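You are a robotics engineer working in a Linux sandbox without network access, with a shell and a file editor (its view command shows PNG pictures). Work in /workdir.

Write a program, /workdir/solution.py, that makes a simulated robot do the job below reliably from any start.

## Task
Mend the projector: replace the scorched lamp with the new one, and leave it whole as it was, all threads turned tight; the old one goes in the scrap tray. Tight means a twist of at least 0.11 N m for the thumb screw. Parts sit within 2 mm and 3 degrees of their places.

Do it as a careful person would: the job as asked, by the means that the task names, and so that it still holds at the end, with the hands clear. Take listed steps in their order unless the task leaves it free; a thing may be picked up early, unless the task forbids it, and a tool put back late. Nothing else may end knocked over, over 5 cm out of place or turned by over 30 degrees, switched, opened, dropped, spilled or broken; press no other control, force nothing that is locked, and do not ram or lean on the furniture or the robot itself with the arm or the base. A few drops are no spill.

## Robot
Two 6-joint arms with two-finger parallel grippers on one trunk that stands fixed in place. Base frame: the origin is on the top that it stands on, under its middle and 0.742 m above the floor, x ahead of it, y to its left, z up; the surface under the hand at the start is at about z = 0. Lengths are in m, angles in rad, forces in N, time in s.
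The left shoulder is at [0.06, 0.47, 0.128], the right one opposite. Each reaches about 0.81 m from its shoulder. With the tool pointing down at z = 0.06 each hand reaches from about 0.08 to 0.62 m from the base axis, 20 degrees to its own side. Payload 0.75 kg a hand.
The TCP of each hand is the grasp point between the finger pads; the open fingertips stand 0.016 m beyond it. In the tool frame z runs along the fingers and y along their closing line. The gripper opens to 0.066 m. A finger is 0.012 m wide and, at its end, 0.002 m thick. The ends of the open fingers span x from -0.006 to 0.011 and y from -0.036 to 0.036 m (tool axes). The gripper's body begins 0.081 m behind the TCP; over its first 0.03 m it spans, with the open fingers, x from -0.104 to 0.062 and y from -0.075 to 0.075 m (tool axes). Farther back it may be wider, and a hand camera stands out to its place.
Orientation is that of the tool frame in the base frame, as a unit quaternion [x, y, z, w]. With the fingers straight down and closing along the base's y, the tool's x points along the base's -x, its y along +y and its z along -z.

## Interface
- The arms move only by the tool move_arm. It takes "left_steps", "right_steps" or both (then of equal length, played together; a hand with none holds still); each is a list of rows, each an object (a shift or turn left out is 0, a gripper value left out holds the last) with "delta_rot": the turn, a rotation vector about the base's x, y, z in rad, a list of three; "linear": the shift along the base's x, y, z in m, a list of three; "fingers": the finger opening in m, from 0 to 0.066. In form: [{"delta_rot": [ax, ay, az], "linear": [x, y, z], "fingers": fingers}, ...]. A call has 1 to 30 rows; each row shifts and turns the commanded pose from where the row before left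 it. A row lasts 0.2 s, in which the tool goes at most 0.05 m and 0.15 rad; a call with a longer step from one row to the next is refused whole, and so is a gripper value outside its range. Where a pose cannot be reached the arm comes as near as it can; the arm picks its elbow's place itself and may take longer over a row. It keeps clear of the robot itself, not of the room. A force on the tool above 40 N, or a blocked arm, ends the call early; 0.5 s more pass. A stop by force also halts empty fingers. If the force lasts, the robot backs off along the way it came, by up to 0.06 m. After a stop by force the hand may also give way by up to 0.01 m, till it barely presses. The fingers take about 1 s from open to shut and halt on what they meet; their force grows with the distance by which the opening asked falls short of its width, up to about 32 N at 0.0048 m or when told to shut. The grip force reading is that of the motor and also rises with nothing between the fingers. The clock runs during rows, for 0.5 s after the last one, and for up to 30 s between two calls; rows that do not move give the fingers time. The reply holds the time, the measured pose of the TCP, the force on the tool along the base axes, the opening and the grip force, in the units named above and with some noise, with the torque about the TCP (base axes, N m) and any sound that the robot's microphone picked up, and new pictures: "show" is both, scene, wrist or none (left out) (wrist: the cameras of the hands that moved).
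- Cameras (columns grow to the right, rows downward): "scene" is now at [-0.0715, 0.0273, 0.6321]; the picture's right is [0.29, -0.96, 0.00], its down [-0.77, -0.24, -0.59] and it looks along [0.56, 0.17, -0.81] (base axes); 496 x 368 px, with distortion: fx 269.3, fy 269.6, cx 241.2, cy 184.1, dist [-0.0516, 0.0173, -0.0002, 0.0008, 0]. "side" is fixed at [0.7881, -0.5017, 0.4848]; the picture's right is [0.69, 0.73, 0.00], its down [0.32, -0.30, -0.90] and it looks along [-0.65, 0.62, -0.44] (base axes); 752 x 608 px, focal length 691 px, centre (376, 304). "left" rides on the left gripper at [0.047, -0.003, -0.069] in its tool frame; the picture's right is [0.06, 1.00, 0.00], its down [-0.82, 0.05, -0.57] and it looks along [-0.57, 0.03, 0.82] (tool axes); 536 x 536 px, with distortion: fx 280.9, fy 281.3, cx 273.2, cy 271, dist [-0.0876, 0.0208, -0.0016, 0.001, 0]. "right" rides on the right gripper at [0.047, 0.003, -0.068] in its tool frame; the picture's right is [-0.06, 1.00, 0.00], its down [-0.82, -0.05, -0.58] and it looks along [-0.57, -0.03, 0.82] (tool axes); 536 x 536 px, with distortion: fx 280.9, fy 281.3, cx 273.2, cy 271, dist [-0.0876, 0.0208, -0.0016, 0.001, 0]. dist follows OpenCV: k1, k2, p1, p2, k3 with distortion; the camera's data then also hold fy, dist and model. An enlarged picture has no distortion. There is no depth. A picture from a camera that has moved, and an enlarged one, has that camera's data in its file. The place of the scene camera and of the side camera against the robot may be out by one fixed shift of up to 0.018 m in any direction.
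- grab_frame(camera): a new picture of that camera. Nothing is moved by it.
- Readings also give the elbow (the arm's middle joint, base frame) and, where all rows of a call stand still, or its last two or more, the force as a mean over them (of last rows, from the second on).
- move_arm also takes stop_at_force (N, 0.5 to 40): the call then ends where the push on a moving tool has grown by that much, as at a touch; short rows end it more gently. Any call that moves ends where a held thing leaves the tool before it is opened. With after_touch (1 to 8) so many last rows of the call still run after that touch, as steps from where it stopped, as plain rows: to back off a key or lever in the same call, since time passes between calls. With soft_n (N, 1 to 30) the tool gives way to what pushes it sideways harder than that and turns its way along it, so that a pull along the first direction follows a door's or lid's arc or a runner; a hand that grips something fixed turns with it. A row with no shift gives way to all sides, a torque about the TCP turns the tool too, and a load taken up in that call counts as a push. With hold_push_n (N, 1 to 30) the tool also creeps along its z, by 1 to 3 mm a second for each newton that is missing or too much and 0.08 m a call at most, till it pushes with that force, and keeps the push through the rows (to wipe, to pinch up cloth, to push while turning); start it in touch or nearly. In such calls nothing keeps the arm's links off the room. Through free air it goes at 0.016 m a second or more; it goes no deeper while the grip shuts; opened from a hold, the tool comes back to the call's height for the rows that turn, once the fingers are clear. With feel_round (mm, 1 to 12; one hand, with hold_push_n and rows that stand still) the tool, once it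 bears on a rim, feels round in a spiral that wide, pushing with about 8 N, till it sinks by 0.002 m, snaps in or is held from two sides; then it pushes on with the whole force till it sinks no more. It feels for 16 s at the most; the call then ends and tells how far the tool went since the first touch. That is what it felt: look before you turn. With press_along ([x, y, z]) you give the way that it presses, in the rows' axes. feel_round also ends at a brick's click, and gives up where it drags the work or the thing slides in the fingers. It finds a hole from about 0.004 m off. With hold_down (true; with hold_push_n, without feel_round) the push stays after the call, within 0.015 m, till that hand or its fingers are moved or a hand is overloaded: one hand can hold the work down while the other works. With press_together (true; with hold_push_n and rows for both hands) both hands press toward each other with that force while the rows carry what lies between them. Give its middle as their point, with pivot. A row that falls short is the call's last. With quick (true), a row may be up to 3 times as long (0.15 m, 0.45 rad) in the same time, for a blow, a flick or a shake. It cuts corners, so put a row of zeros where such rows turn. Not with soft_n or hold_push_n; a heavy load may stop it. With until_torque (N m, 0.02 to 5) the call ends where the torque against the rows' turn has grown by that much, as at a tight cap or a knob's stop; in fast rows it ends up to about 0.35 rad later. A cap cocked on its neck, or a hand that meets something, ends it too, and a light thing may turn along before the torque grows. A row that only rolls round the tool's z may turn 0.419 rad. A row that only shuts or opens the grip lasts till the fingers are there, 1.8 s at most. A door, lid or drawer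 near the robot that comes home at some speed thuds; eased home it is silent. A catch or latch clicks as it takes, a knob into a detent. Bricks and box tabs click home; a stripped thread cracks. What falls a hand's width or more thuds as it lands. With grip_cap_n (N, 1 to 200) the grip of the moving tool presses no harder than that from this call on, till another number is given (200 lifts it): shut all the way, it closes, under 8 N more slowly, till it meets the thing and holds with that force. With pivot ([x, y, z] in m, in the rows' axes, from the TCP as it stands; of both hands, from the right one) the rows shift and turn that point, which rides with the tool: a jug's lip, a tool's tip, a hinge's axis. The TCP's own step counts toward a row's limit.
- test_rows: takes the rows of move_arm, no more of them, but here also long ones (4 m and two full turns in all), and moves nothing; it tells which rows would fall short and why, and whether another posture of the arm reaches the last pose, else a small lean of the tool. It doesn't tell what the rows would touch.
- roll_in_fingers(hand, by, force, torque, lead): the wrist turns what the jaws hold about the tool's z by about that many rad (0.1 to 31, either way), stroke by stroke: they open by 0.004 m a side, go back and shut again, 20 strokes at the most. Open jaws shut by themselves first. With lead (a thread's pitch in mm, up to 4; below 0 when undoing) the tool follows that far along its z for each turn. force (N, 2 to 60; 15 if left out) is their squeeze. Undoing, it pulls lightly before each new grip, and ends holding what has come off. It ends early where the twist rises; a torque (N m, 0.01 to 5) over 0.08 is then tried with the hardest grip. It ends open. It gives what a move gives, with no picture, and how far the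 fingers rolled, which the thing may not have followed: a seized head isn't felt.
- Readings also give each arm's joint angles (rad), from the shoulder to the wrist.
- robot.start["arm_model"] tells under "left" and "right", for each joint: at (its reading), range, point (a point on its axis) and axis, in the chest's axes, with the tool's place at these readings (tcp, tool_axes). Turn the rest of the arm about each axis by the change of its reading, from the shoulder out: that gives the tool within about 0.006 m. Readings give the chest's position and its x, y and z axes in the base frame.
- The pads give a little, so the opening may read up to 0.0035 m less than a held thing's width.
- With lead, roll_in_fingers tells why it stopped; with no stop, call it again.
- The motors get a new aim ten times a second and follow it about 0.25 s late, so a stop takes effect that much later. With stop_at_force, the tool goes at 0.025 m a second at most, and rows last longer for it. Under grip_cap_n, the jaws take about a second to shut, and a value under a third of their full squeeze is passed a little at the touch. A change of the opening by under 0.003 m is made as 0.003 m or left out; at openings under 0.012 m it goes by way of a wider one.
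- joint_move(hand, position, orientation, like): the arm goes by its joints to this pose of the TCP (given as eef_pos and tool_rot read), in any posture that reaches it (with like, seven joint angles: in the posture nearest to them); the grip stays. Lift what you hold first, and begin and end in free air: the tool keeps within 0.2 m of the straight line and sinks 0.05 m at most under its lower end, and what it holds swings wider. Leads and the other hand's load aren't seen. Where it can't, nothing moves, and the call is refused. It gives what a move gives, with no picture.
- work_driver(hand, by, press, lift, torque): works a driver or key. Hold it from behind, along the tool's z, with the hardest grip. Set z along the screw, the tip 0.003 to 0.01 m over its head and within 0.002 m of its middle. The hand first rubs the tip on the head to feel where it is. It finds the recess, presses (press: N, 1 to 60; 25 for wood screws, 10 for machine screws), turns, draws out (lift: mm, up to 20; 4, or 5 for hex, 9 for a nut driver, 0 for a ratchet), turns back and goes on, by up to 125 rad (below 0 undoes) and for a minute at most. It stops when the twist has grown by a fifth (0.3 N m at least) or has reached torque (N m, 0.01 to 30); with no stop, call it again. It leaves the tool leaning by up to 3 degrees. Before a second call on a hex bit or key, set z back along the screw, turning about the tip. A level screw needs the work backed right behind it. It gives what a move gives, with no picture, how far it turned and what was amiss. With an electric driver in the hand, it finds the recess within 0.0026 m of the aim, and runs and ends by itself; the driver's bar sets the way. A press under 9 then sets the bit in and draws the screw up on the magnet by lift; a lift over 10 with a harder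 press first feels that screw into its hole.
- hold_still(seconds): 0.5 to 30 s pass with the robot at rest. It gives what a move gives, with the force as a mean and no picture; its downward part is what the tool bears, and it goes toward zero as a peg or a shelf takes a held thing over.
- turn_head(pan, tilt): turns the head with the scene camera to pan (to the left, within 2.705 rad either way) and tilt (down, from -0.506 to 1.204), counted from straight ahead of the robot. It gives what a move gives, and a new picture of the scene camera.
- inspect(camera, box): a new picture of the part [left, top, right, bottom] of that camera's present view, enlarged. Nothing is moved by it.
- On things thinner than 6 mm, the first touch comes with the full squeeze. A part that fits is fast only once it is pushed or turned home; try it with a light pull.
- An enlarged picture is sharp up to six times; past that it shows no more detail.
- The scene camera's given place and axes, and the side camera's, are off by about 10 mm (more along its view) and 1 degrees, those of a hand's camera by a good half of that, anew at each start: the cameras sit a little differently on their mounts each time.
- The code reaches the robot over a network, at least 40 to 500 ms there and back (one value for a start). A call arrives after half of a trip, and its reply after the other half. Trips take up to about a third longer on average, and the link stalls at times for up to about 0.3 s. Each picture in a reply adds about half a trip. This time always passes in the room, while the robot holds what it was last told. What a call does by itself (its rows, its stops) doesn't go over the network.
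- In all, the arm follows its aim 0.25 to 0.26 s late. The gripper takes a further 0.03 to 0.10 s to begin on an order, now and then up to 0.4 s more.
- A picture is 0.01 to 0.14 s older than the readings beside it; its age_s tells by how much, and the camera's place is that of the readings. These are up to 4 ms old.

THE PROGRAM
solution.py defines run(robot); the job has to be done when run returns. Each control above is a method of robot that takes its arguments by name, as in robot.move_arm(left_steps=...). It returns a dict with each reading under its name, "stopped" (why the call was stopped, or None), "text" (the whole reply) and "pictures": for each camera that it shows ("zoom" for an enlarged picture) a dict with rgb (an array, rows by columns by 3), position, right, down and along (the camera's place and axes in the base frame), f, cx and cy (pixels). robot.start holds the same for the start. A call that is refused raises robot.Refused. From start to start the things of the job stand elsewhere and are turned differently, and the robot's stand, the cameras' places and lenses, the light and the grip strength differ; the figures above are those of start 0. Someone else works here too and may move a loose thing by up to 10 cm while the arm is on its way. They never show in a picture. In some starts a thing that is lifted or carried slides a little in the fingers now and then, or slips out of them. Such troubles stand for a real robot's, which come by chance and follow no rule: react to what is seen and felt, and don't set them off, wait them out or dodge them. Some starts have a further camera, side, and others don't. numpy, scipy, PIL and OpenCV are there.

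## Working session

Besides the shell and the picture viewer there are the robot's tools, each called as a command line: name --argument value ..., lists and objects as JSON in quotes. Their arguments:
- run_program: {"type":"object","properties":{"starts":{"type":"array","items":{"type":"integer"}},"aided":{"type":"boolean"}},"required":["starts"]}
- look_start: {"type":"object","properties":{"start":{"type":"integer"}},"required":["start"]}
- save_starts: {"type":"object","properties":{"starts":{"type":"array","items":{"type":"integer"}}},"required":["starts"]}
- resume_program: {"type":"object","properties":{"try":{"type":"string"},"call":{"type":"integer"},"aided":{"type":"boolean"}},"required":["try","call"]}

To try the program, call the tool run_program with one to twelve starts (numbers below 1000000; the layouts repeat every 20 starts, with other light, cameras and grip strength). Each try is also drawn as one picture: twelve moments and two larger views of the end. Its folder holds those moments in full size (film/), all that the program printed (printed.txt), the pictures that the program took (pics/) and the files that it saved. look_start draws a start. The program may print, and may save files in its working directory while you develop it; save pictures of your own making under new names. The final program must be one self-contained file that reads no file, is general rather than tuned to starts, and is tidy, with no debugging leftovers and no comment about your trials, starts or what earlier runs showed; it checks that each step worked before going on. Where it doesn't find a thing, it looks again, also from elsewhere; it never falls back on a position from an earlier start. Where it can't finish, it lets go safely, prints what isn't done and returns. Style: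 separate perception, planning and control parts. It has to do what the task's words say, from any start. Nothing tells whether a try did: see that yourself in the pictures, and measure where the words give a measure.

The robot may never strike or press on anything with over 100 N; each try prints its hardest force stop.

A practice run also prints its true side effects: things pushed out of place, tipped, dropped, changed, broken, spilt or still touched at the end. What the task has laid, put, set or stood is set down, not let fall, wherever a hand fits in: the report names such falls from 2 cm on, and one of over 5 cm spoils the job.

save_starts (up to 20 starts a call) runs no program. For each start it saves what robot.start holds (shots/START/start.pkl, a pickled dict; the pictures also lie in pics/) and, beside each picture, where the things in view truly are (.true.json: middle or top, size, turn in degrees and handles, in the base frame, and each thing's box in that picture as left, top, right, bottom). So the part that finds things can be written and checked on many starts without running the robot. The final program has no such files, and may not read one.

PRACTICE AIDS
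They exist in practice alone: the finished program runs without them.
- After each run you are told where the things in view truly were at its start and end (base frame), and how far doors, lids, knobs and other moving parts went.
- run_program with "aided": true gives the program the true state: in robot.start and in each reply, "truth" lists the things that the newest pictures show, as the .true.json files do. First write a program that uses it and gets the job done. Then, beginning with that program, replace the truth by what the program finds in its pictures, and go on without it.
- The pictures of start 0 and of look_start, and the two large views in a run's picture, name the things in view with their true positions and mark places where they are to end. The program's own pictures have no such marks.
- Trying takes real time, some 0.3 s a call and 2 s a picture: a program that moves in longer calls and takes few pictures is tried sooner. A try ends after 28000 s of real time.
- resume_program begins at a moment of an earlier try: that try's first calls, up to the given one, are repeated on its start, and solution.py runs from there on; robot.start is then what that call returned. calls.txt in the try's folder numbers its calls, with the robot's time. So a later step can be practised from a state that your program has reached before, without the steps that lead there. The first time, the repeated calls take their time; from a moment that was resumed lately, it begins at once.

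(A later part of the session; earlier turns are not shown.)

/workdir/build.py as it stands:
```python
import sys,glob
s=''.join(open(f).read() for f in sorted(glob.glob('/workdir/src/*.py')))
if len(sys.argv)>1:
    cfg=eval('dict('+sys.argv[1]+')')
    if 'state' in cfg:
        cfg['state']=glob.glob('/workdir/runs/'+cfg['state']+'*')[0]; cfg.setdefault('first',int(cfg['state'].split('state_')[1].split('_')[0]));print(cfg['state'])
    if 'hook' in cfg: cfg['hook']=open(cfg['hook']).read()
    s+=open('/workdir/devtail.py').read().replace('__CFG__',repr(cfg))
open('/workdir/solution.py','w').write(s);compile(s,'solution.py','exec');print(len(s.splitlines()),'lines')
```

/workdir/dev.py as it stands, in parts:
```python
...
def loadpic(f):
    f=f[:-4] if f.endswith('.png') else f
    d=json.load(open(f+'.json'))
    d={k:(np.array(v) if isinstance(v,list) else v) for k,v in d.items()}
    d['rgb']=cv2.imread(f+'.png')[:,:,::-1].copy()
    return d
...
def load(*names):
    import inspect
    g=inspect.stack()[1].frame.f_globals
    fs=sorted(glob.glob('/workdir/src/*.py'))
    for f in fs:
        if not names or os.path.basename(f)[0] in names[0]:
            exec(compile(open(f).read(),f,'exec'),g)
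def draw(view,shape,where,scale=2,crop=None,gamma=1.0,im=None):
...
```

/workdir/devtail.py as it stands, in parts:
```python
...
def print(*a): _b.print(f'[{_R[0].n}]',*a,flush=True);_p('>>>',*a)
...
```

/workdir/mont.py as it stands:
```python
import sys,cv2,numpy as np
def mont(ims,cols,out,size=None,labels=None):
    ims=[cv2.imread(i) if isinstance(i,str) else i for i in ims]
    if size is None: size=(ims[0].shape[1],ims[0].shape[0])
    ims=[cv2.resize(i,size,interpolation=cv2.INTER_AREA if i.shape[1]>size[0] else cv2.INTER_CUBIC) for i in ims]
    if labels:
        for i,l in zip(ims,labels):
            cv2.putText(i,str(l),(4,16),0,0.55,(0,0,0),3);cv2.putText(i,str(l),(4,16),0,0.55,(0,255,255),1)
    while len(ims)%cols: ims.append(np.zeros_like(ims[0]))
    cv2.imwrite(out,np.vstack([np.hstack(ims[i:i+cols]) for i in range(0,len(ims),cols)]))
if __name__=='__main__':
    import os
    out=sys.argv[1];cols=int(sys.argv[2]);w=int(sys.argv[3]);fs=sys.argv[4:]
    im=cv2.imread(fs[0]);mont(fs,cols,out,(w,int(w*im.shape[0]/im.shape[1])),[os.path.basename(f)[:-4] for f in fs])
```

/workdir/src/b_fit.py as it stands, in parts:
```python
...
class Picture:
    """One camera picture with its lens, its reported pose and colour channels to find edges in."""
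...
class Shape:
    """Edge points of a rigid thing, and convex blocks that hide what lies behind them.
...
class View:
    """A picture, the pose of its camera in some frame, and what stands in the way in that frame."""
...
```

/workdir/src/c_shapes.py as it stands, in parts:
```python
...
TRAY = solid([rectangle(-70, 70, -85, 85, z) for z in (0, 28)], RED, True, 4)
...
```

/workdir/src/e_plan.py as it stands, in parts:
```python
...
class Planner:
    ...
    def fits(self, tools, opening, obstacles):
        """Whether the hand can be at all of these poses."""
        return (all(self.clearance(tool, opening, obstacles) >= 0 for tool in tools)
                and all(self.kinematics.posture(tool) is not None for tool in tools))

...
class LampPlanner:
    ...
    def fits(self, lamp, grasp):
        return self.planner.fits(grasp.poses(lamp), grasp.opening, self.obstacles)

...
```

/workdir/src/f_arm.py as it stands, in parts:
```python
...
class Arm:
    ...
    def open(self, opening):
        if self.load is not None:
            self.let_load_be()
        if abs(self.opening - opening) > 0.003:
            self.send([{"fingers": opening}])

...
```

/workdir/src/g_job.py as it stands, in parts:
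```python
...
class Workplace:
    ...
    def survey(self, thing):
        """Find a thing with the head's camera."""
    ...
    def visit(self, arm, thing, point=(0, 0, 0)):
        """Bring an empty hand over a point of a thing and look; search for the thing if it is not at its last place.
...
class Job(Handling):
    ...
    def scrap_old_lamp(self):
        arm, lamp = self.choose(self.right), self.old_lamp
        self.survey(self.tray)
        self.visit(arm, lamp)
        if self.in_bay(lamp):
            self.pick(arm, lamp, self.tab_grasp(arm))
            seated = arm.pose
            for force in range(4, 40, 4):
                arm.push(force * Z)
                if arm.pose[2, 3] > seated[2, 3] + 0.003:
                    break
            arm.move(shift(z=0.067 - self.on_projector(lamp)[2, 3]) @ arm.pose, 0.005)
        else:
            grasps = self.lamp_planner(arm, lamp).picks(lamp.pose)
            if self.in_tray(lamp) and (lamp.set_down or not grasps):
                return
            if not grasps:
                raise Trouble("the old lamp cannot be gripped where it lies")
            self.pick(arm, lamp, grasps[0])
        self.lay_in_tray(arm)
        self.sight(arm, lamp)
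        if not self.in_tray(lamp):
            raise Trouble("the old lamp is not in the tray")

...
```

```bash
cd /workdir && ls runs | tail -12; cat dl.sh; cat devtail.py; ./dl.sh 051 | grep -n -i -B3 -A12 "tray" | head -100
```

```text
047_start3057
047_start4058
047_start46
047_start47
047_start49
047_start50
047_start51
047_start54
047_start64
047_start65
048_start50
051_start50
#!/bin/bash
# dl.sh RUN a b : compact dev log
awk -v a=${2:-0} -v b=${3:-99999} '$1>=a && $1<=b' runs/$1*/dev.txt | sed 's/dq \[[^]]*\]//; s/ sag .*//' | cut -c1-150

# ===================== DEV ONLY =====================
import sys as _sys, pickle as _pickle, time as _time, os as _os, json as _json, traceback as _tb
_sys.path.insert(0,'/workdir')
from dev import draw as _draw
np.set_printoptions(precision=4,suppress=True,linewidth=190)
CFG=__CFG__
class _Log:
    def __init__(s,robot,n=0): s._r=robot;s.n=n;s.start=robot.start;s.Refused=robot.Refused;s.t=robot.start.get('t',0);s.last=robot.start
    def __getattr__(s,k):
        f=getattr(s._r,k)
        def g(**a):
            r=f(**a);s.n+=1;s.last=r;s.t=r.get('t',s.t)
            _pickle.dump((s.n,k,a,{x:y for x,y in r.items() if x not in('pictures','text','truth')}),open('log.pkl','ab'))
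            odd={x:y for x,y in r.items() if y is not None and not x.startswith(('left_','right_','chest','head')) and x not in('text','t','pictures','truth','arm_model','taken') and 'stopped in' not in x and 'joints allow' not in x and 'so far' not in x}
            if odd and k!='inspect': _p('   !',k,str(odd)[:230])
            return r
        return g
_R=[None]
import builtins as _b
def _p(*a): _b.print(f'{_R[0].n:4d} {_R[0].t:5.0f}',*a,file=open('dev.txt','a'),flush=True)
def print(*a): _b.print(f'[{_R[0].n}]',*a,flush=True);_p('>>>',*a)
def _f6(g): return f'{(g[:3]*1e3).round(1)}{np.degrees(g[3:]).round(1)}'.replace('  ',' ')
def _wrap(cls,name,after=None,before=None):
    f=getattr(cls,name)
    def g(self,*a,**k):
        b=before(self,*a,**k) if before else None
        r=f(self,*a,**k)
        if after: after(self,r,b,*a,**k)
        return r
    setattr(cls,name,g)
_FITS=[];_track=track
def track(view,shape,where,reach,*a,**k):
    f=_track(view,shape,where,reach,*a,**k);_FITS.append((view,shape,f,where));return f
_TW=[];_rw=right_way_round
def right_way_round(v,s,f,lead=1.0):
    r=_rw(v,s,f,lead)
    if lead>1: _TW.append(r if r is not f else None)
    return r
def _spot(self,r,b,arm,picture,thing,*a,**k):
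    view,shape,f,where=_FITS[-1];del _FITS[:]
    if _TW and _TW[-1] is not None: f=_TW[-1];_p('  TWIN')
    del _TW[:]
    quiet=thing is self.projector and f.share>.8 and np.abs(gap(where,f.pose)[:3]).max()<.002 and not CFG.get('loud')
    if not quiet: _p('  spot',arm.name[0],thing.name,r,f'{f.share:.2f}/{int(f.count)}','d',_f6(gap(where,f.pose)),'dq',np.degrees(arm.kinematics.offsets).round(1),('local '+_f6(gap(np.eye(4),thing.local))) if thing.base is self.projector else '')
    if f.share<.7 or CFG.get('loud'):
        cv2.imwrite(f'fit_{_R[0].n:04d}_{thing.name.replace(" ","")}.jpg',_draw(view,shape,f.pose,2,gamma=.7))
    _pickle.dump((_R[0].n,arm.name,thing.name,view.camera,where,f.pose,f.share,f.count,arm.pose,arm.opening,view.obstacles.blocks),open('fits.pkl','ab'))
_wrap(Workplace,'spot',_spot)
_wrap(Workplace,'detect',lambda s,r,b,thing,*a:_p('  detect',thing.name,r,_f6(gap(np.eye(4),thing.pose)) if r else '',f'{_time.process_time()-b:.1f}s'),lambda *a:_time.process_time())
_wrap(Arm,'settle',lambda s,r,b,target,within:(_R[0].n-b>4) and _p('  settle',_R[0].n-b,(s.miss(target)*1e3).round(1)),lambda *a,**k:_R[0].n)
_wrap(Arm,'travel',lambda s,r,b,goal,o:_p('  travel',s.name[0],goal[:3,3].round(3),'miss',(s.miss(goal)*1e3).round(1),f'{_R[0].t-b:.0f}s','sag',(s.sag*1e3).round()),lambda *a:_R[0].t)
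_wrap(Arm,'push',lambda s,r,b,force:abs(force[2])>3 and _p('  push',force[2],r,'moved',_f6(gap(b,s.pose)),'F',_R[0].last[s.name+'_wrist_force'],s.opening),lambda s,f:s.pose)
_wrap(Arm,'touch_down',lambda s,r,b,e,*a,**k:_p('  touch',r,_f6(gap(e,s.pose))))
_wrap(Arm,'close',lambda s,r,b,w,*a:abs(w-.0215)>1e-4 and _p('  closed',w,s.opening))
_wrap(Arm,'calibrate',lambda s,r,b,p:s.mount is not b and _p('  mount',s.name[0],round(s.mount_share,2),_f6(gap(b,s.mount))),lambda s,p:s.mount)
_wrap(Workplace,'screw_height',lambda s,r,b,arm,side:_p('  screw',side,round(r*1e3,2)))
_wrap(Arm,'roll',lambda s,r,b,angle,*a,**k:(abs(angle)<.06 or not r) and _p('  roll',round(angle,2),r,round(s.twist,3)))
_wrap(Handling,'aim',lambda s,r,b,*a,**k:_p('  aim',_R[0].n-b,round(r*1e3,1)),lambda *a,**k:_R[0].n)
_search=search
def search(views,shape,*a,**k):
    f=_search(views,shape,*a,**k)
    if shape is SCREW: _SF[:]=[views[0],f]
    return f
_SF=[]
def _screw(s,r,b,arm,picture,side):
    v,f=_SF;_p('  spot screw',side,f'{f.share:.2f}/{int(f.count)}',_f6(gap(hanging(side),r.local)))
    if CFG.get('loud') or f.share<.55: cv2.imwrite(f'fit_{_R[0].n:04d}_screw{side}.jpg',_draw(v,SCREW,f.pose,2,gamma=.7))
_wrap(Workplace,'spot_screw',_screw)
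_wrap(Job,'meet_inserts',lambda s,r,b,arm:_p('  met',_R[0].n-b,(apply(s.on_projector(s.cover),SCREW_TIPS)*1e3-[[0,-56,0],[0,56,0]]).round(1).tolist()),lambda *a:_R[0].n)
_wrap(Handling,'off_target',lambda s,r,b,*a:_p('  off',np.round(np.array(r)*1e3,1),'z',round(s.on_projector(a[0].load)[2,3]*1e3,1)))
_wrap(Handling,'pick',None,lambda s,arm,t,g:_p(' pick',t.name,g.width,'lean',round(np.degrees(g.lean(t.pose))),_f6(gap(np.eye(4),t.pose))))
class _Pk(_pickle.Pickler):
    def persistent_id(s,o): return 'robot' if o is _R[0] else ('cls:'+o.__name__ if isinstance(o,type) and o.__name__ in globals() and o.__module__==__name__ else ('glob:'+_G[id(o)] if id(o) in _G else None))
class _Un(_pickle.Unpickler):
    def persistent_load(s,k): return _R[0] if k=='robot' else globals()[k.split(':')[1]]
_G={id(v):k for k,v in globals().items() if k.isupper() and isinstance(v,(Shape,np.ndarray))}
def _recover(self):
    if CFG.get('halt',1): raise SystemExit
_wrap(Job,'recover',None,_recover)
def _dump(job,k):
    for a in job.arms: a.heard=a.heard[-500:]
    _Pk(open(f'state_{k}.pkl','wb')).dump((_R[0].n,job))
_steps=Job.steps
def _logged(self):
    def one(k,name,step):
        def g():
            _p('STEP',k,name);_dump(self,f'{k}_{_R[0].n}')
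            if k==CFG.get('stop'): raise SystemExit
            if CFG.get('hook'): exec(CFG['hook'],globals(),dict(job=self,k=k))
            step()
        return name,g
    return [one(k,*s) for k,s in enumerate(_steps(self)) if k>=CFG.get('first',0) and k not in CFG.get('skip',())]
Job.steps=_logged
_run=run
def run(robot):
    _R[0]=robot=_Log(robot)
    if CFG.get('state'):
        robot.n,job=_Un(open(CFG['state'],'rb')).load()
        cls=Job
        class _Same(cls):
            def __new__(c,robot): return job
        globals()['Job']=_Same
    try: _run(robot)
    except SystemExit: pass
    print('END t',round(_R[0].t),'cpu',round(_time.process_time()))
17- 262   457   touch True [ 0.8 -0.  1. ][-0.4 -0.5 -0.1]
18- 265   464   travel l [0.239 0.118 0.23 ] miss [ 2.8  0.1 27.8] 4s
19- 266   464   spot l cover True 0.96/357 d [ 3.8 -5.7 0.9][ 1. -0.2 -0.1]  local [-39. 165.  4.8][ 0.8 -0.3 -45.1]
20: 266   464 STEP 5 put the old lamp in the tray
21- 267   469   travel l [0.33 0.47 0.25] miss [3.6 0.9 1.8] 5s
22: 268   470   detect tray True [ 306.7 -329.9  0. ][-0.  0. -2.7] 0.5s
23- 269   476   travel r [ 0.282 -0.053  0.22 ] miss [5.2 5.8 3.8] 6s
24- 270   476   spot r projector True 0.99/458 d [-11.8  3.2  0.4][0.1 0.4 0.5]  
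25- 270   476   spot r old lamp True 0.62/183 d [ 0.2 -0.6 -0.3][-0.3 -0.9 0.1]  local [ 0.2 -0.6 -25.3][-0.3 -0.9 0.1]
26- 270   476  pick old lamp 0.012 lean 16 [271.5 -50.1 81.9][-0.5 -0.5 -0.1]
27- 272   481   travel r [ 0.271 -0.062  0.147] miss [ 3.6  2.2 13.4] 3s
28- 273   481   spot r old lamp True 0.58/160 d [-0.  0.2 0.3][ 0.8 1. -0.3]  local [ 0.2 -0.4 -25. ][ 0.4 0.1 -0.2]
29- 275   483   spot r projector True 0.80/148 d [-0.2 -0.1 -0.1][0.1 0. 0.2]  
30- 275   483   spot r old lamp True 0.54/131 d [-0.  0.1 -0.1][-0. -0. -0.]  local [ 0.1 -0.3 -25.1][ 0.4 0.1 -0.2]
31- 277   485   spot r old lamp True 0.55/121 d [-0.1 0.1 0.1][-0.1 0.1 0. ]  local [ 0.  -0.2 -25. ][ 0.4 0.2 -0.2]
32- 281   491   closed 0.012 0.0114
33- 282   492   push 4.0 True moved [ 0.1 -0.1 0. ][-0. 0. 0.] F [0.7, 1.4, -1.2] 0.0114
34- 283   493   push 8.0 True moved [ 0. -0. 0.][-0. -0. -0.] F [-1.4, -2.5, -5.0] 0.0114
--
38- 286   497   push 20.0 True moved [0.9 0.7 5.9][ 0.7 -0.2 -0.1] F [-2.2, -5.9, -10.7] 0.0114
39- 288   507   travel r [ 0.307 -0.33   0.126] miss [ 1.   4.7 20.1] 6s
40- 289   507   spot r old lamp True 0.81/186 d [-0.3 -0.3 -0.5][-1.4 0.3 -0.1]  
41: 289   507   spot r tray True 0.92/41 d [-17.8 -9.2 -1.5][-0.4 0.1 2.6]  
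42- 293   513   touch True [1.6 1.2 0.5][ 0.2 -0.6 -0.6]
43- 296   516   spot r old lamp True 0.73/242 d [ 0.3 -1.1 0.9][-0.6 0.1 -0.2]  
44- 296   516 STEP 6 put the new lamp in
45- 297   522   travel r [ 0.33 -0.47  0.25] miss [ 2.4  3.3 11.9] 6s
46- 298   525   travel l [0.26  0.269 0.176] miss [2.7 1.6 6.4] 4s
47- 299   525   spot l new lamp True 0.78/256 d [-0.7 -0.6 0.1][-1.9 -0.6 0.3]  
48- 299   525  pick new lamp 0.012 lean 18 [259.4 268.8 55.7][-1.7 -0.2 31.1]
49- 300   528   travel l [0.252 0.281 0.12 ] miss [ 3.3  5.1 19.7] 3s
50- 301   528   spot l new lamp True 0.81/283 d [-1.  1.1 -0.4][1.9 0.2 0.2]  
51- 304   532   spot l new lamp True 0.79/253 d [-0.3 -0.4 -0. ][ 0. -0.1 -0.2]  
52- 306   533   spot l new lamp True 0.77/216 d [-0.4 -0.1 -0.3][ 0.  0.3 -0.1]  
53- 309   537   closed 0.012 0.0114
```

```bash
cd /workdir && for d in runs/043_* runs/047_*; do echo $d $(grep "spot r tray" $d/dev.txt | sed 's/  */ /g'); done
```

```text
runs/043_start35 275 474 spot r tray True 1.00/42 d [-7.4 0.2 -6.7][-0.4 0. 2.2] dq [-0.1 -0.6 1.6 -0.2 -1.3 1.6]
runs/043_start36 258 481 spot r tray True 1.00/39 d [-14.1 2. -0.3][0. 0.1 0. ] dq [ 1.1 0.5 -0.5 -1.6 1.2 1. ]
runs/043_start37 266 494 spot r tray True 0.91/40 d [-22.2 8.3 -4.9][0.3 0. 0.4] dq [ 0.3 -0.2 0.5 0.6 -0.4 -1.6]
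runs/043_start38 238 465 spot r tray True 1.00/39 d [-2.1 0. -1.9][-0. 0. 1.1] dq [-0.8 -0.4 0.4 1.1 -0.8 3.3]
runs/043_start39 274 441 spot r tray True 1.00/44 d [-7.4 6.1 -3. ][-0.6 0. 3.2] dq [ 0. 0. 0.5 0.7 -0.7 1.3]
runs/043_start40 226 437 spot r tray False 1.00/34 d [-3.9 4.6 -3.1][ 0.3 -0. 1.9] dq [ 0.9 -0.2 0.8 -2.5 -2.3 0.3]
runs/043_start41 249 483 spot r tray True 1.00/50 d [-23.9 6.2 -3.2][-0.2 0.2 1.7] dq [ 0.4 -0. 0.3 0.1 1.1 -1.8]
runs/043_start42 227 394 spot r tray True 1.00/53 d [-1.9 8.4 -1.4][-0.1 -0.1 1.9] dq [-0.8 -0.6 0.5 1.5 -1.1 3.9]
runs/043_start43 243 427 spot r tray True 0.98/40 d [-4. 0.2 -1.1][-0.3 0. 1.8] dq [-0.2 0.3 -0.2 2.3 0.1 -1.9]
runs/043_start48 256 411 spot r tray False 1.00/30 d [-1.2 0.1 -1.5][-0.5 0. 0.9] dq [ 0.3 -0. 0.1 -0.2 0.6 -1.4]
runs/043_start52 259 475 spot r tray True 1.00/43 d [-0.6 -0.5 -3.2][-0.4 0. 1.9] dq [ 0. -0.6 0.8 0.9 -2. -1.8]
runs/043_start53 288 478 spot r tray True 1.00/51 d [-7.8 9.3 -0.4][-0.4 0.1 2.8] dq [-1.1 0. -0.2 3.5 -0.4 2. ]
runs/047_start1055 296 510 spot r tray True 1.00/43 d [-4. 4.3 -6.4][-0.4 0. 1.6] dq [-0.1 -0.5 1.5 -0. -1.2 1.3]
runs/047_start2056 253 428 spot r tray True 1.00/49 d [-13.9 8.3 -0.4][-0.1 -0.3 0.8] dq [ 1.3 0.4 -0.4 -1.6 1. 1.3]
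runs/047_start3057 279 460 spot r tray True 1.00/49 d [-17.2 9.7 -1.1][ 0.6 -0.2 -0.1] dq [ 0.1 -0.1 0.3 0.8 -0.3 -1.3]
runs/047_start4058 250 486 spot r tray True 1.00/75 d [-1.4 -1.5 -2.2][-0.4 -0. 1.1] dq [-0.8 -0.4 0.5 1.2 -0.8 2.8]
runs/047_start46 280 463 spot r tray True 1.00/41 d [-8. 5.7 0.2][0.1 0.2 1.7] dq [ 0.4 0.6 -0.8 0.3 1.5 1.8]
runs/047_start47 259 435 spot r tray False 1.00/31 d [-14.5 -0.9 -3.2][-0.1 0. 0.7] dq [ 0.1 -0.1 0.7 0.1 -1.5 -0.6]
runs/047_start49 253 441 spot r tray True 0.96/43 d [-2.8 -0.7 -2.4][-0.1 -0. 2.7] dq [-0.4 -0.8 1.1 1.6 -1.9 -0.2]
runs/047_start50
runs/047_start51 257 416 spot r tray True 1.00/53 d [-8.2 4.4 -1.2][-0.3 0.3 1.3] dq [ 2.5 0.7 -0.2 -4.1 -0.5 -0.3]
runs/047_start54 246 514 spot r tray True 1.00/48 d [-0.1 -5.5 -4.1][-0.5 -0.1 1.7] dq [-0.4 -0.6 1.1 0.7 -1.3 1.2]
runs/047_start64 272 462 spot r tray False 1.00/20 d [ 3.4 -0.3 -4.4][-0.4 0. 2.9] dq [ 1.3 -0. 0.7 -2.7 -1.4 0.3]
runs/047_start65 264 564 spot r tray True 1.00/41 d [-3.7 5.7 -1.8][-0.5 0. -0.2] dq [-0.5 0.5 -0.3 1.2 0.6 3.8]
```

```bash
cd /workdir && ls runs/051_start50 | head -50; ls runs/051_start50/pics | grep -E "^0?(26|28|29)" | head -30; cat dev.py | head -40; cat runs/051_start50/*.txt | grep -v "^ " | tail -30 | cut -c1-400
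```

```text
calls.txt
dev.txt
film
film.png
fit_0246_cover.jpg
fit_0259_projector.jpg
fit_0270_oldlamp.jpg
fit_0273_oldlamp.jpg
fit_0275_oldlamp.jpg
fit_0277_oldlamp.jpg
fit_0350_newlamp.jpg
fit_0386_cover.jpg
fits.pkl
log.pkl
pics
printed.txt
solution.py
state_10_581.pkl
state_4_244.pkl
state_5_266.pkl
state_6_296.pkl
state_6_313.pkl
state_7_350.pkl
state_8_396.pkl
state_9_494.pkl
288_left.json
288_left.png
290_left.json
290_left.png
292_left.json
292_left.png
294_left.json
294_left.png
296_left.json
296_left.png
import sys,json,glob,pickle,os
sys.path.insert(0,'/workdir')
import numpy as np, cv2
from mont import mont
np.set_printoptions(precision=4,suppress=True,linewidth=170)
def loadpic(f):
    f=f[:-4] if f.endswith('.png') else f
    d=json.load(open(f+'.json'))
    d={k:(np.array(v) if isinstance(v,list) else v) for k,v in d.items()}
    d['rgb']=cv2.imread(f+'.png')[:,:,::-1].copy()
    return d
def grid(im,x0,y0,res,step=10):
    """im: rectified picture, column = x0+u*res (mm), row = y0+v*res"""
    im=im.copy();ov=im.copy()
    h,w=im.shape[:2]
    for k in range(-400,401,step):
        u=int(round((k-x0)/res));v=int(round((k-y0)/res))
        if 0<=u<w: cv2.line(ov,(u,0),(u,h),(255,0,255),1);cv2.putText(im,str(k),(u+1,10),0,.35,(0,0,255),1);cv2.putText(ov,str(k),(u+1,10),0,.35,(0,0,255),1)
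        if 0<=v<h: cv2.line(ov,(0,v),(w,v),(255,0,255),1);cv2.putText(im,str(k),(0,v-1),0,.35,(0,0,255),1);cv2.putText(ov,str(k),(0,v-1),0,.35,(0,0,255),1)
    return cv2.addWeighted(im,.75,ov,.25,0)
def load(*names):
    import inspect
    g=inspect.stack()[1].frame.f_globals
    fs=sorted(glob.glob('/workdir/src/*.py'))
    for f in fs:
        if not names or os.path.basename(f)[0] in names[0]:
            exec(compile(open(f).read(),f,'exec'),g)
def draw(view,shape,where,scale=2,crop=None,gamma=1.0,im=None):
    idx,px,n=view.outline(shape,where)
    if im is None:
        im=(255*(view.picture.rgb[:,:,::-1]/255.)**gamma).astype('u1')
        im=cv2.resize(im,None,fx=scale,fy=scale,interpolation=cv2.INTER_CUBIC)
    if len(idx):
        m,w=view.offsets(shape.channel[idx],px,n,2)
        for p,mm,ww in zip(px,m,w):
            q=((p+.5)*scale-.5)*8
            cv2.circle(im,(int(q[0]),int(q[1])),8,(0,255,0) if abs(mm)<.8 and ww>.5 else (0,0,255),-1,cv2.LINE_AA,3)
    if crop is not None:
        x0,y0,x1,y1=[int(c*scale) for c in crop];im=im[y0:y1,x0:x1]
    return im
557 916.3 s grab_frame
558 917.6 s move_arm
559 918.7 s move_arm
560 926.8 s move_arm
561 927.9 s move_arm
562 928.9 s move_arm
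563 931.6 s move_arm
564 931.8 s grab_frame
565 933.1 s move_arm
566 934.2 s move_arm
567 935.3 s move_arm
568 936.4 s move_arm
569 937.5 s move_arm
570 938.6 s move_arm
571 939.9 s move_arm
572 940.7 s move_arm
573 941.6 s move_arm
574 942.5 s move_arm
575 943.4 s move_arm
576 944.3 s move_arm
577 945.1 s move_arm
578 946.0 s move_arm
579 947.1 s move_arm
580 948.2 s move_arm
581 949.9 s move_arm
582 956.7 s move_arm
583 961.8 s move_arm
[310] put the new lamp in: the new lamp slipped from the fingers
[583] The projector is mended.
[583] END t 962 cpu 24
```

```bash
cd /workdir && ls runs/051_start50/pics | grep right | head -60 | tr '\n' ' '; ls runs/051_start50/pics | grep scene; ls runs/051_start50/film
```

```text
313_right.json 313_right.png 316_right.json 316_right.png 318_right.json 318_right.png 320_right.json 320_right.png 333_right.json 333_right.png 340_right.json 340_right.png 551_right.json 551_right.png 554_right.json 554_right.png 556_right.json 556_right.png 565_right.json 565_right.png 575_right.json 575_right.png 586_right.json 586_right.png 594_right.json 594_right.png 603_right.json 603_right.png 612_right.json 612_right.png 619_right.json 619_right.png 311_scene.json
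311_scene.png
00_427s.png
01_452s.png
02_496s.png
03_525s.png
04_583s.png
05_615s.png
06_683s.png
07_719s.png
08_798s.png
09_841s.png
10_933s.png
11_962s.png
```

View /workdir/runs/051_start50/film.png

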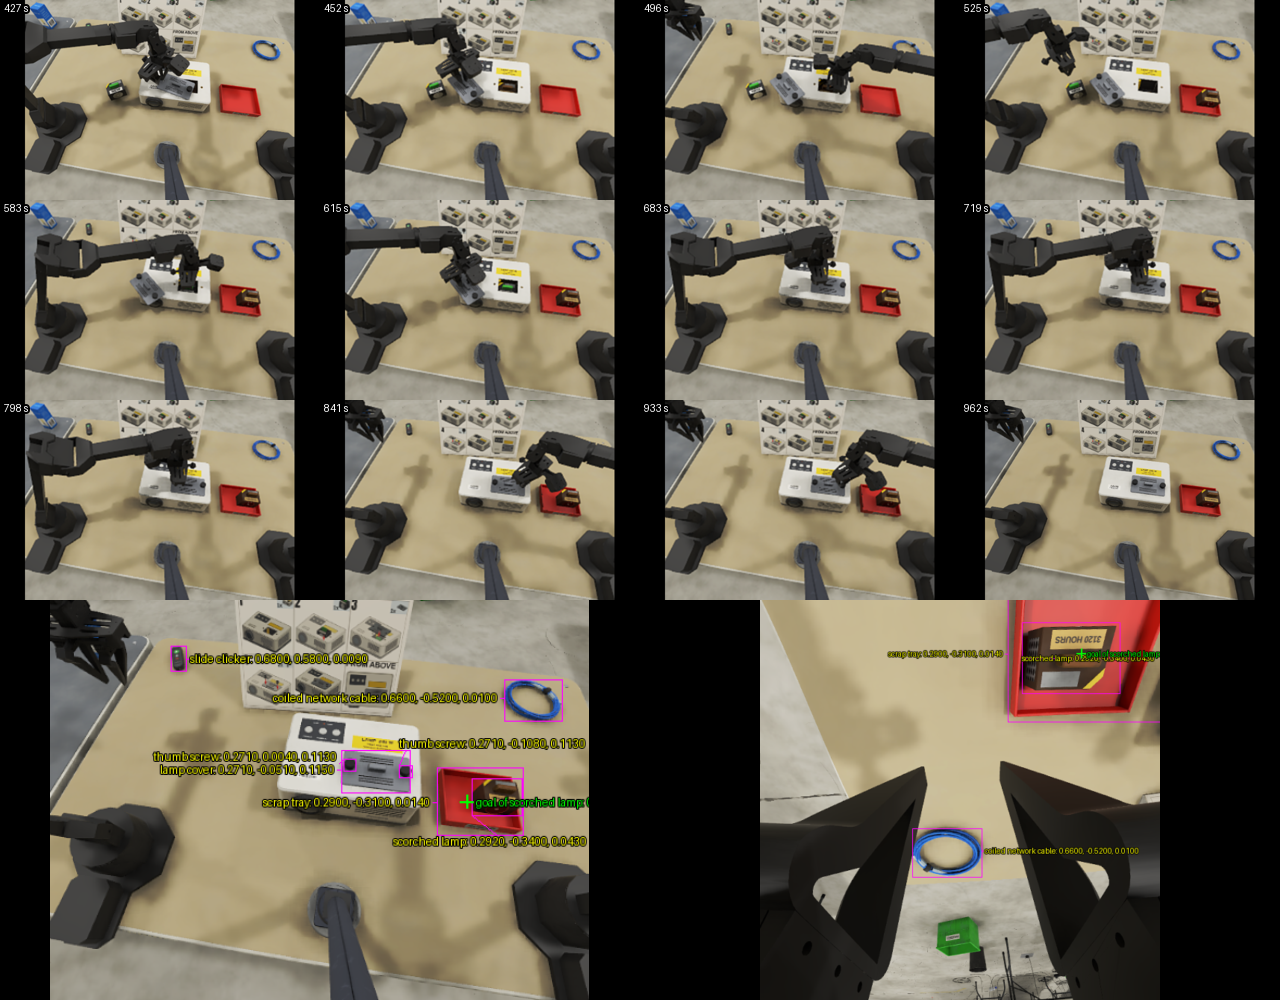

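```bash
cd /workdir && cat > t_tray.py <<'E'
import sys
from dev import *
load()
import pickle
run=glob.glob('runs/'+sys.argv[1]+'*')[0]
f=open(run+'/fits.pkl','rb');R=[]
while True:
    try:R.append(pickle.load(f))
    except EOFError:break
r=[r for r in R if r[2]=='tray'][0]
n,arm,name,cam,where,fp,share,count,ap,op,blocks=r
ob=Shape();ob.blocks=blocks
v=View(Picture(loadpic(run+'/pics/'+sys.argv[2]+'_right')),cam,ob)
a=draw(v,TRAY,where,1.2,gamma=.7);b=draw(v,TRAY,fp,1.2,gamma=.7)
cv2.imwrite('v/tray.png',np.hstack([a,b]))
print(where[:3,3],fp[:3,3])
E
python3 t_tray.py 051 333
```

```text
[ 0.3067 -0.3299  0.    ] [ 0.2889 -0.3391 -0.0015]
```

View /workdir/v/tray.png

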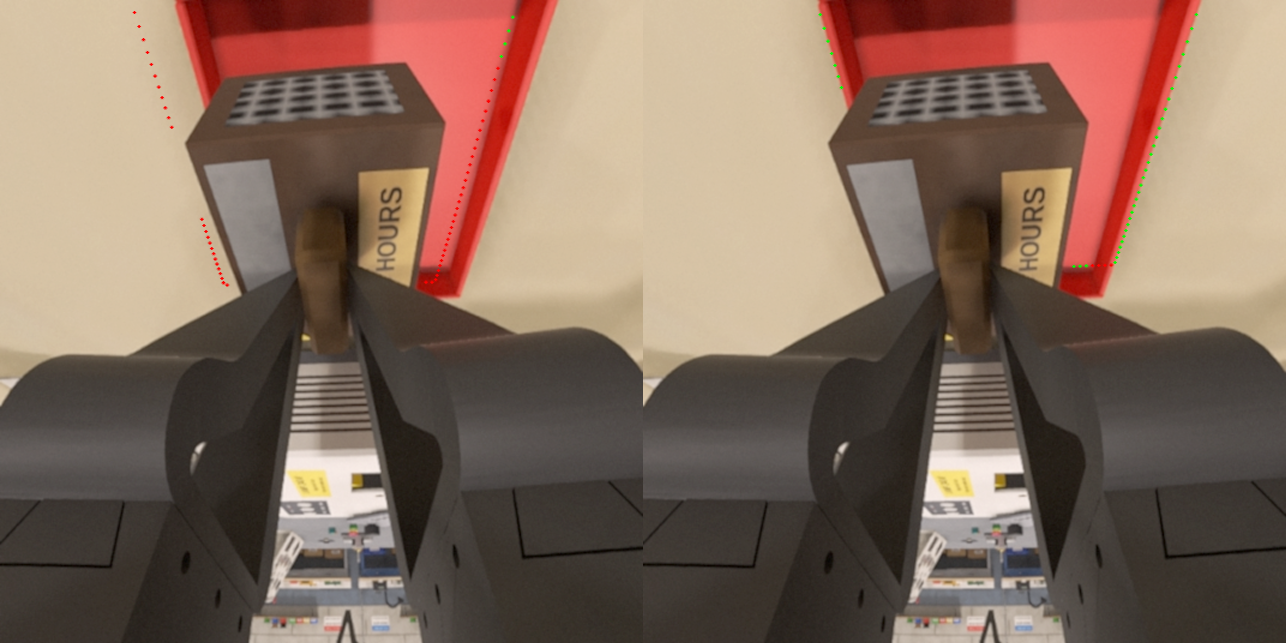

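```bash
cd /workdir && cp -r src old/src_ctx9 && python3 - <<'E'
from ed import sub
import inspect;print(inspect.getsource(sub))
E
python3 - <<'E'
p='/workdir/src/g_job.py'
s=open(p).read()
a="""        self.survey(self.tray)
        self.visit(arm, lamp)
"""
b="""        self.visit(arm, self.tray)
        self.visit(arm, lamp)
"""
assert s.count(a)==1
open(p,'w').write(s.replace(a,b))
E
python3 build.py "halt=0"; df -h /workdir | tail -1
```

```text
def sub(f,a,b):
    f='/workdir/'+f;s=open(f).read();assert s.count(a)==1,(f,a,s.count(a));open(f,'w').write(s.replace(a,b))

2080 lines
/dev/vda        252G  2.2G   79G   3% /
```

run_program --starts '[59,60,61,62,63,66,67,68,69,70,71,72]'

```text
start 59: the program ran to its end; ended at 1069 s after 546 calls; force stops 0; side effects: none; picture: runs/052_start59/film.png
truly, at the start (base frame, m): lamp cover middle [0.271, -0.052, 0.115], turned -90.0 degrees; new lamp middle [0.082, 0.208, 0.03], turned -18.0 degrees; thumb screw middle [0.271, 0.004, 0.113], turned -90.0 degrees; thumb screw middle [0.271, -0.108, 0.113], turned -90.0 degrees; scrap tray top [0.29, -0.31, 0.004], turned -90.0 degrees; white projector middle [0.3, 0.0, 0.054], turned -90.0 degrees; scrap tray middle [0.29, -0.31, 0.014], turned -90.0 degrees; leaflet middle [0.604, -0.129, 0.133], turned -75.0 degrees
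truly, at the end (base frame, m): lamp cover middle [0.271, -0.052, 0.115], turned -90.0 degrees; new lamp middle [0.271, -0.052, 0.065], turned -90.0 degrees; thumb screw middle [0.271, 0.004, 0.113], turned -20.0 degrees; thumb screw middle [0.271, -0.108, 0.113], turned -58.0 degrees; scorched lamp middle [0.292, -0.315, 0.043], turned -91.0 degrees; scrap tray top [0.29, -0.31, 0.004], turned -90.0 degrees; scrap tray middle [0.29, -0.31, 0.014], turned -90.0 degrees; coiled network cable middle [0.66, -0.52, 0.01], turned -50.0 degrees; slide clicker middle [0.68, 0.58, 0.009], turned -65.0 degrees
[546] The projector is mended.
[546] END t 1068 cpu 35

start 60: the program ran to its end; ended at 910 s after 486 calls; force stops 0; side effects: none; picture: runs/052_start60/film.png
truly, at the start (base frame, m): lamp cover middle [0.271, 0.048, 0.115], turned -90.0 degrees; new lamp middle [0.224, 0.399, 0.03], turned 139.0 degrees; thumb screw middle [0.271, 0.104, 0.113], turned -90.0 degrees; thumb screw middle [0.271, -0.008, 0.113], turned -90.0 degrees; scrap tray top [0.29, -0.21, 0.004], turned -90.0 degrees; white projector middle [0.301, 0.1, 0.054], turned -90.0 degrees; scrap tray middle [0.29, -0.21, 0.014], turned -90.0 degrees; leaflet middle [0.566, 0.049, 0.133], turned -92.0 degrees
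truly, at the end (base frame, m): lamp cover middle [0.271, 0.048, 0.115], turned -89.0 degrees; new lamp middle [0.271, 0.048, 0.065], turned -90.0 degrees; thumb screw middle [0.271, 0.104, 0.113], turned -33.0 degrees; thumb screw middle [0.271, -0.008, 0.113], turned -21.0 degrees; scorched lamp middle [0.292, -0.212, 0.043], turned -90.0 degrees; scrap tray top [0.29, -0.21, 0.004], turned -90.0 degrees; scrap tray middle [0.29, -0.21, 0.014], turned -90.0 degrees; coiled network cable middle [0.66, -0.42, 0.01], turned -50.0 degrees; white projector middle [0.301, 0.1, 0.054], turned -90.0 degrees
[486] The projector is mended.
[486] END t 910 cpu 37

start 61: the program ran to its end; ended at 1018 s after 532 calls; force stops 0; side effects: none; picture: runs/052_start61/film.png
truly, at the start (base frame, m): lamp cover middle [0.171, -0.002, 0.115], turned -90.0 degrees; new lamp middle [0.2, 0.376, 0.03], turned -75.0 degrees; thumb screw middle [0.171, 0.054, 0.113], turned -90.0 degrees; thumb screw middle [0.171, -0.058, 0.113], turned -90.0 degrees; scrap tray top [0.19, -0.26, 0.004], turned -90.0 degrees; white projector middle [0.201, 0.05, 0.054], turned -90.0 degrees; leaflet middle [0.512, 0.131, 0.133], turned -94.0 degrees; scrap tray middle [0.19, -0.26, 0.014], turned -90.0 degrees
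truly, at the end (base frame, m): lamp cover middle [0.171, -0.002, 0.115], turned -90.0 degrees; new lamp middle [0.171, -0.002, 0.065], turned -90.0 degrees; thumb screw middle [0.171, 0.054, 0.113], turned -23.0 degrees; thumb screw middle [0.171, -0.058, 0.113], turned -48.0 degrees; scorched lamp middle [0.193, -0.259, 0.043], turned -90.0 degrees; coiled network cable middle [0.56, -0.47, 0.01], turned -50.0 degrees; scrap tray middle [0.19, -0.26, 0.014], turned -90.0 degrees; slide clicker middle [0.58, 0.63, 0.009], turned -65.0 degrees; leaflet middle [0.512, 0.131, 0.133], turned -94.0 degrees
[532] The projector is mended.
[532] END t 1018 cpu 38

start 62: the program ran to its end; ended at 890 s after 510 calls; force stops 0; side effects: none; picture: runs/052_start62/film.png
truly, at the start (base frame, m): lamp cover middle [0.221, 0.048, 0.115], turned -90.0 degrees; new lamp middle [0.289, 0.446, 0.03], turned 122.0 degrees; thumb screw middle [0.221, 0.104, 0.113], turned -90.0 degrees; thumb screw middle [0.221, -0.008, 0.113], turned -90.0 degrees; scrap tray top [0.24, -0.21, 0.004], turned -90.0 degrees; white projector middle [0.25, 0.1, 0.054], turned -90.0 degrees; scrap tray middle [0.24, -0.21, 0.014], turned -90.0 degrees; leaflet middle [0.558, 0.119, 0.133], turned -79.0 degrees
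truly, at the end (base frame, m): lamp cover middle [0.222, 0.048, 0.115], turned -90.0 degrees; new lamp middle [0.221, 0.048, 0.065], turned -90.0 degrees; thumb screw middle [0.221, 0.104, 0.113], turned -21.0 degrees; thumb screw middle [0.221, -0.008, 0.113], turned -22.0 degrees; scorched lamp middle [0.242, -0.206, 0.043], turned -90.0 degrees; scrap tray top [0.24, -0.21, 0.004], turned -90.0 degrees; scrap tray middle [0.24, -0.21, 0.014], turned -90.0 degrees; coiled network cable middle [0.61, -0.42, 0.01], turned -50.0 degrees; white projector middle [0.25, 0.1, 0.054], turned -90.0 degrees; slide clicker middle [0.63, 0.68, 0.009], turned -65.0 degrees; leaflet middle [0.558, 0.119, 0.133], turned -79.0 degrees
[510] The projector is mended.
[510] END t 890 cpu 42

start 63: the program ran to its end; ended at 837 s after 500 calls; force stops 0; side effects: none; picture: runs/052_start63/film.png
truly, at the start (base frame, m): lamp cover middle [0.221, -0.002, 0.115], turned -90.0 degrees; new lamp middle [0.271, 0.329, 0.03], turned 171.0 degrees; thumb screw middle [0.221, 0.054, 0.113], turned -90.0 degrees; thumb screw middle [0.221, -0.058, 0.113], turned -90.0 degrees; scrap tray top [0.24, -0.26, 0.004], turned -90.0 degrees; white projector middle [0.251, 0.05, 0.054], turned -90.0 degrees; scrap tray middle [0.24, -0.26, 0.014], turned -90.0 degrees; leaflet middle [0.513, 0.073, 0.133], turned -93.0 degrees
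truly, at the end (base frame, m): lamp cover middle [0.221, -0.003, 0.115], turned -90.0 degrees; new lamp middle [0.221, -0.002, 0.065], turned -90.0 degrees; thumb screw middle [0.221, 0.054, 0.113], turned -25.0 degrees; thumb screw middle [0.221, -0.058, 0.113], turned -56.0 degrees; scorched lamp middle [0.242, -0.258, 0.043], turned -90.0 degrees; scrap tray top [0.24, -0.26, 0.004], turned -90.0 degrees; scrap tray middle [0.24, -0.26, 0.014], turned -90.0 degrees; coiled network cable middle [0.61, -0.47, 0.01], turned -50.0 degrees; slide clicker middle [0.63, 0.63, 0.009], turned -65.0 degrees
[500] The projector is mended.
[500] END t 837 cpu 33

start 66: the program ran to its end; ended at 906 s after 557 calls; force stops 0; side effects: none; picture: runs/052_start66/film.png
truly, at the start (base frame, m): lamp cover middle [0.221, -0.002, 0.115], turned -90.0 degrees; new lamp middle [0.338, 0.341, 0.03], turned -2.0 degrees; thumb screw middle [0.221, 0.054, 0.113], turned -90.0 degrees; thumb screw middle [0.221, -0.058, 0.113], turned -90.0 degrees; scrap tray top [0.24, -0.26, 0.004], turned -90.0 degrees; white projector middle [0.251, 0.05, 0.054], turned -90.0 degrees; leaflet middle [0.545, 0.046, 0.133], turned -74.0 degrees; scrap tray middle [0.24, -0.26, 0.014], turned -90.0 degrees
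truly, at the end (base frame, m): lamp cover middle [0.221, -0.001, 0.115], turned -90.0 degrees; new lamp middle [0.221, -0.002, 0.065], turned -90.0 degrees; thumb screw middle [0.221, 0.054, 0.113], turned -22.0 degrees; thumb screw middle [0.221, -0.058, 0.113], turned -47.0 degrees; scorched lamp middle [0.242, -0.263, 0.043], turned -91.0 degrees; scrap tray top [0.24, -0.26, 0.004], turned -90.0 degrees; scrap tray middle [0.24, -0.26, 0.014], turned -90.0 degrees; coiled network cable middle [0.61, -0.47, 0.01], turned -50.0 degrees; slide clicker middle [0.63, 0.63, 0.009], turned -65.0 degrees
[557] The projector is mended.
[557] END t 906 cpu 43

start 67: the program ran to its end; ended at 856 s after 554 calls; force stops 0; side effects: none; picture: runs/052_start67/film.png
truly, at the start (base frame, m): lamp cover middle [0.271, 0.048, 0.115], turned -90.0 degrees; new lamp middle [0.325, 0.35, 0.03], turned -116.0 degrees; thumb screw middle [0.271, 0.104, 0.113], turned -90.0 degrees; thumb screw middle [0.271, -0.008, 0.113], turned -90.0 degrees; scrap tray top [0.29, -0.21, 0.004], turned -90.0 degrees; white projector middle [0.301, 0.1, 0.054], turned -90.0 degrees; scrap tray middle [0.29, -0.21, 0.014], turned -90.0 degrees; leaflet middle [0.583, -0.039, 0.133], turned -81.0 degrees
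truly, at the end (base frame, m): lamp cover middle [0.271, 0.048, 0.115], turned -90.0 degrees; new lamp middle [0.271, 0.048, 0.065], turned -90.0 degrees; thumb screw middle [0.271, 0.104, 0.113], turned -62.0 degrees; thumb screw middle [0.271, -0.008, 0.113], turned -60.0 degrees; scorched lamp middle [0.292, -0.21, 0.043], turned -89.0 degrees; scrap tray top [0.29, -0.21, 0.004], turned -90.0 degrees; scrap tray middle [0.29, -0.21, 0.014], turned -90.0 degrees; coiled network cable middle [0.66, -0.42, 0.01], turned -50.0 degrees; white projector middle [0.3, 0.1, 0.054], turned -90.0 degrees
[554] The projector is mended.
[554] END t 856 cpu 40

start 68: the program ran to its end; ended at 879 s after 497 calls; force stops 0; side effects: none; picture: runs/052_start68/film.png
truly, at the start (base frame, m): lamp cover middle [0.271, 0.098, 0.115], turned -90.0 degrees; new lamp middle [0.231, 0.494, 0.03], turned 162.0 degrees; thumb screw middle [0.271, 0.154, 0.113], turned -90.0 degrees; thumb screw middle [0.271, 0.042, 0.113], turned -90.0 degrees; scrap tray top [0.29, -0.16, 0.004], turned -90.0 degrees; white projector middle [0.3, 0.15, 0.054], turned -90.0 degrees; leaflet middle [0.588, 0.161, 0.133], turned -71.0 degrees; scrap tray middle [0.29, -0.16, 0.014], turned -90.0 degrees
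truly, at the end (base frame, m): lamp cover middle [0.272, 0.098, 0.115], turned -90.0 degrees; new lamp middle [0.271, 0.098, 0.065], turned -90.0 degrees; thumb screw middle [0.271, 0.154, 0.113], turned -57.0 degrees; thumb screw middle [0.271, 0.042, 0.113], turned -59.0 degrees; scorched lamp middle [0.292, -0.159, 0.043], turned -90.0 degrees; scrap tray top [0.29, -0.16, 0.004], turned -90.0 degrees; white projector middle [0.301, 0.15, 0.054], turned -90.0 degrees; scrap tray middle [0.29, -0.16, 0.014], turned -90.0 degrees; coiled network cable middle [0.66, -0.37, 0.01], turned -50.0 degrees; leaflet middle [0.588, 0.161, 0.133], turned -71.0 degrees
[497] The projector is mended.
[497] END t 879 cpu 39

start 69: the program ran to its end; ended at 876 s after 529 calls; force stops 0; side effects: none; picture: runs/052_start69/film.png
truly, at the start (base frame, m): lamp cover middle [0.271, -0.002, 0.115], turned -90.0 degrees; new lamp middle [0.366, 0.276, 0.03], turned -154.0 degrees; thumb screw middle [0.271, 0.054, 0.113], turned -90.0 degrees; thumb screw middle [0.271, -0.058, 0.113], turned -90.0 degrees; scrap tray top [0.29, -0.26, 0.004], turned -90.0 degrees; white projector middle [0.301, 0.05, 0.054], turned -90.0 degrees; scrap tray middle [0.29, -0.26, 0.014], turned -90.0 degrees; leaflet middle [0.599, 0.037, 0.133], turned -101.0 degrees
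truly, at the end (base frame, m): lamp cover middle [0.271, -0.001, 0.115], turned -90.0 degrees; new lamp middle [0.271, -0.002, 0.065], turned -90.0 degrees; thumb screw middle [0.271, 0.054, 0.113], turned -51.0 degrees; thumb screw middle [0.271, -0.058, 0.113], turned -7.0 degrees; scorched lamp middle [0.293, -0.26, 0.043], turned -90.0 degrees; scrap tray top [0.29, -0.26, 0.004], turned -90.0 degrees; scrap tray middle [0.29, -0.26, 0.014], turned -90.0 degrees; coiled network cable middle [0.66, -0.47, 0.01], turned -50.0 degrees
[529] The projector is mended.
[529] END t 876 cpu 37

start 70: the program ran to its end; ended at 1003 s after 548 calls; force stops 0; side effects: none; picture: runs/052_start70/film.png
truly, at the start (base frame, m): lamp cover middle [0.271, -0.052, 0.115], turned -90.0 degrees; new lamp middle [0.158, 0.276, 0.03], turned -52.0 degrees; thumb screw middle [0.271, 0.004, 0.113], turned -90.0 degrees; thumb screw middle [0.271, -0.108, 0.113], turned -90.0 degrees; scrap tray top [0.29, -0.31, 0.004], turned -90.0 degrees; white projector middle [0.3, 0.0, 0.054], turned -90.0 degrees; scrap tray middle [0.29, -0.31, 0.014], turned -90.0 degrees; leaflet middle [0.611, 0.11, 0.133], turned -86.0 degrees
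truly, at the end (base frame, m): lamp cover middle [0.27, -0.052, 0.115], turned -90.0 degrees; new lamp middle [0.271, -0.052, 0.065], turned -90.0 degrees; thumb screw middle [0.271, 0.004, 0.113], turned -48.0 degrees; thumb screw middle [0.271, -0.108, 0.113], turned -48.0 degrees; scorched lamp middle [0.29, -0.31, 0.043], turned -90.0 degrees; scrap tray top [0.29, -0.31, 0.004], turned -90.0 degrees; scrap tray middle [0.29, -0.31, 0.014], turned -90.0 degrees; coiled network cable middle [0.66, -0.52, 0.01], turned -50.0 degrees; slide clicker middle [0.68, 0.58, 0.009], turned -65.0 degrees
[548] The projector is mended.
[548] END t 1003 cpu 37

start 71: the program ran to its end; ended at 1019 s after 530 calls; force stops 0; side effects: none; picture: runs/052_start71/film.png
truly, at the start (base frame, m): lamp cover middle [0.221, -0.002, 0.115], turned -90.0 degrees; new lamp middle [0.167, 0.278, 0.03], turned 90.0 degrees; thumb screw middle [0.221, 0.054, 0.113], turned -90.0 degrees; thumb screw middle [0.221, -0.058, 0.113], turned -90.0 degrees; scrap tray top [0.24, -0.26, 0.004], turned -90.0 degrees; white projector middle [0.251, 0.05, 0.054], turned -90.0 degrees; scrap tray middle [0.24, -0.26, 0.014], turned -90.0 degrees; leaflet middle [0.585, 0.054, 0.133], turned -75.0 degrees
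truly, at the end (base frame, m): lamp cover middle [0.221, -0.002, 0.115], turned -90.0 degrees; new lamp middle [0.221, -0.002, 0.065], turned -90.0 degrees; thumb screw middle [0.221, 0.054, 0.113], turned -55.0 degrees; thumb screw middle [0.221, -0.058, 0.113], turned -23.0 degrees; scorched lamp middle [0.251, -0.262, 0.043], turned -91.0 degrees; scrap tray top [0.24, -0.26, 0.004], turned -90.0 degrees; scrap tray middle [0.24, -0.26, 0.014], turned -90.0 degrees; coiled network cable middle [0.61, -0.47, 0.01], turned -50.0 degrees; slide clicker middle [0.63, 0.63, 0.009], turned -65.0 degrees
[530] The projector is mended.
[530] END t 1019 cpu 43

start 72: the program ran to its end; ended at 894 s after 536 calls; force stops 0; side effects: none; picture: runs/052_start72/film.png
truly, at the start (base frame, m): lamp cover middle [0.271, 0.048, 0.115], turned -90.0 degrees; new lamp middle [0.22, 0.362, 0.03], turned 70.0 degrees; thumb screw middle [0.271, 0.104, 0.113], turned -90.0 degrees; thumb screw middle [0.271, -0.008, 0.113], turned -90.0 degrees; scrap tray top [0.29, -0.21, 0.004], turned -90.0 degrees; white projector middle [0.3, 0.1, 0.054], turned -90.0 degrees; scrap tray middle [0.29, -0.21, 0.014], turned -90.0 degrees; leaflet middle [0.654, 0.058, 0.133], turned -85.0 degrees
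truly, at the end (base frame, m): lamp cover middle [0.271, 0.048, 0.115], turned -90.0 degrees; new lamp middle [0.271, 0.048, 0.065], turned -90.0 degrees; thumb screw middle [0.271, 0.104, 0.113], turned -23.0 degrees; thumb screw middle [0.271, -0.008, 0.113], turned -63.0 degrees; scorched lamp middle [0.294, -0.21, 0.043], turned -90.0 degrees; scrap tray top [0.29, -0.21, 0.004], turned -90.0 degrees; scrap tray middle [0.29, -0.21, 0.014], turned -90.0 degrees; coiled network cable middle [0.66, -0.42, 0.01], turned -50.0 degrees; white projector middle [0.3, 0.1, 0.054], turned -90.0 degrees
[536] The projector is mended.
[536] END t 894 cpu 42
```

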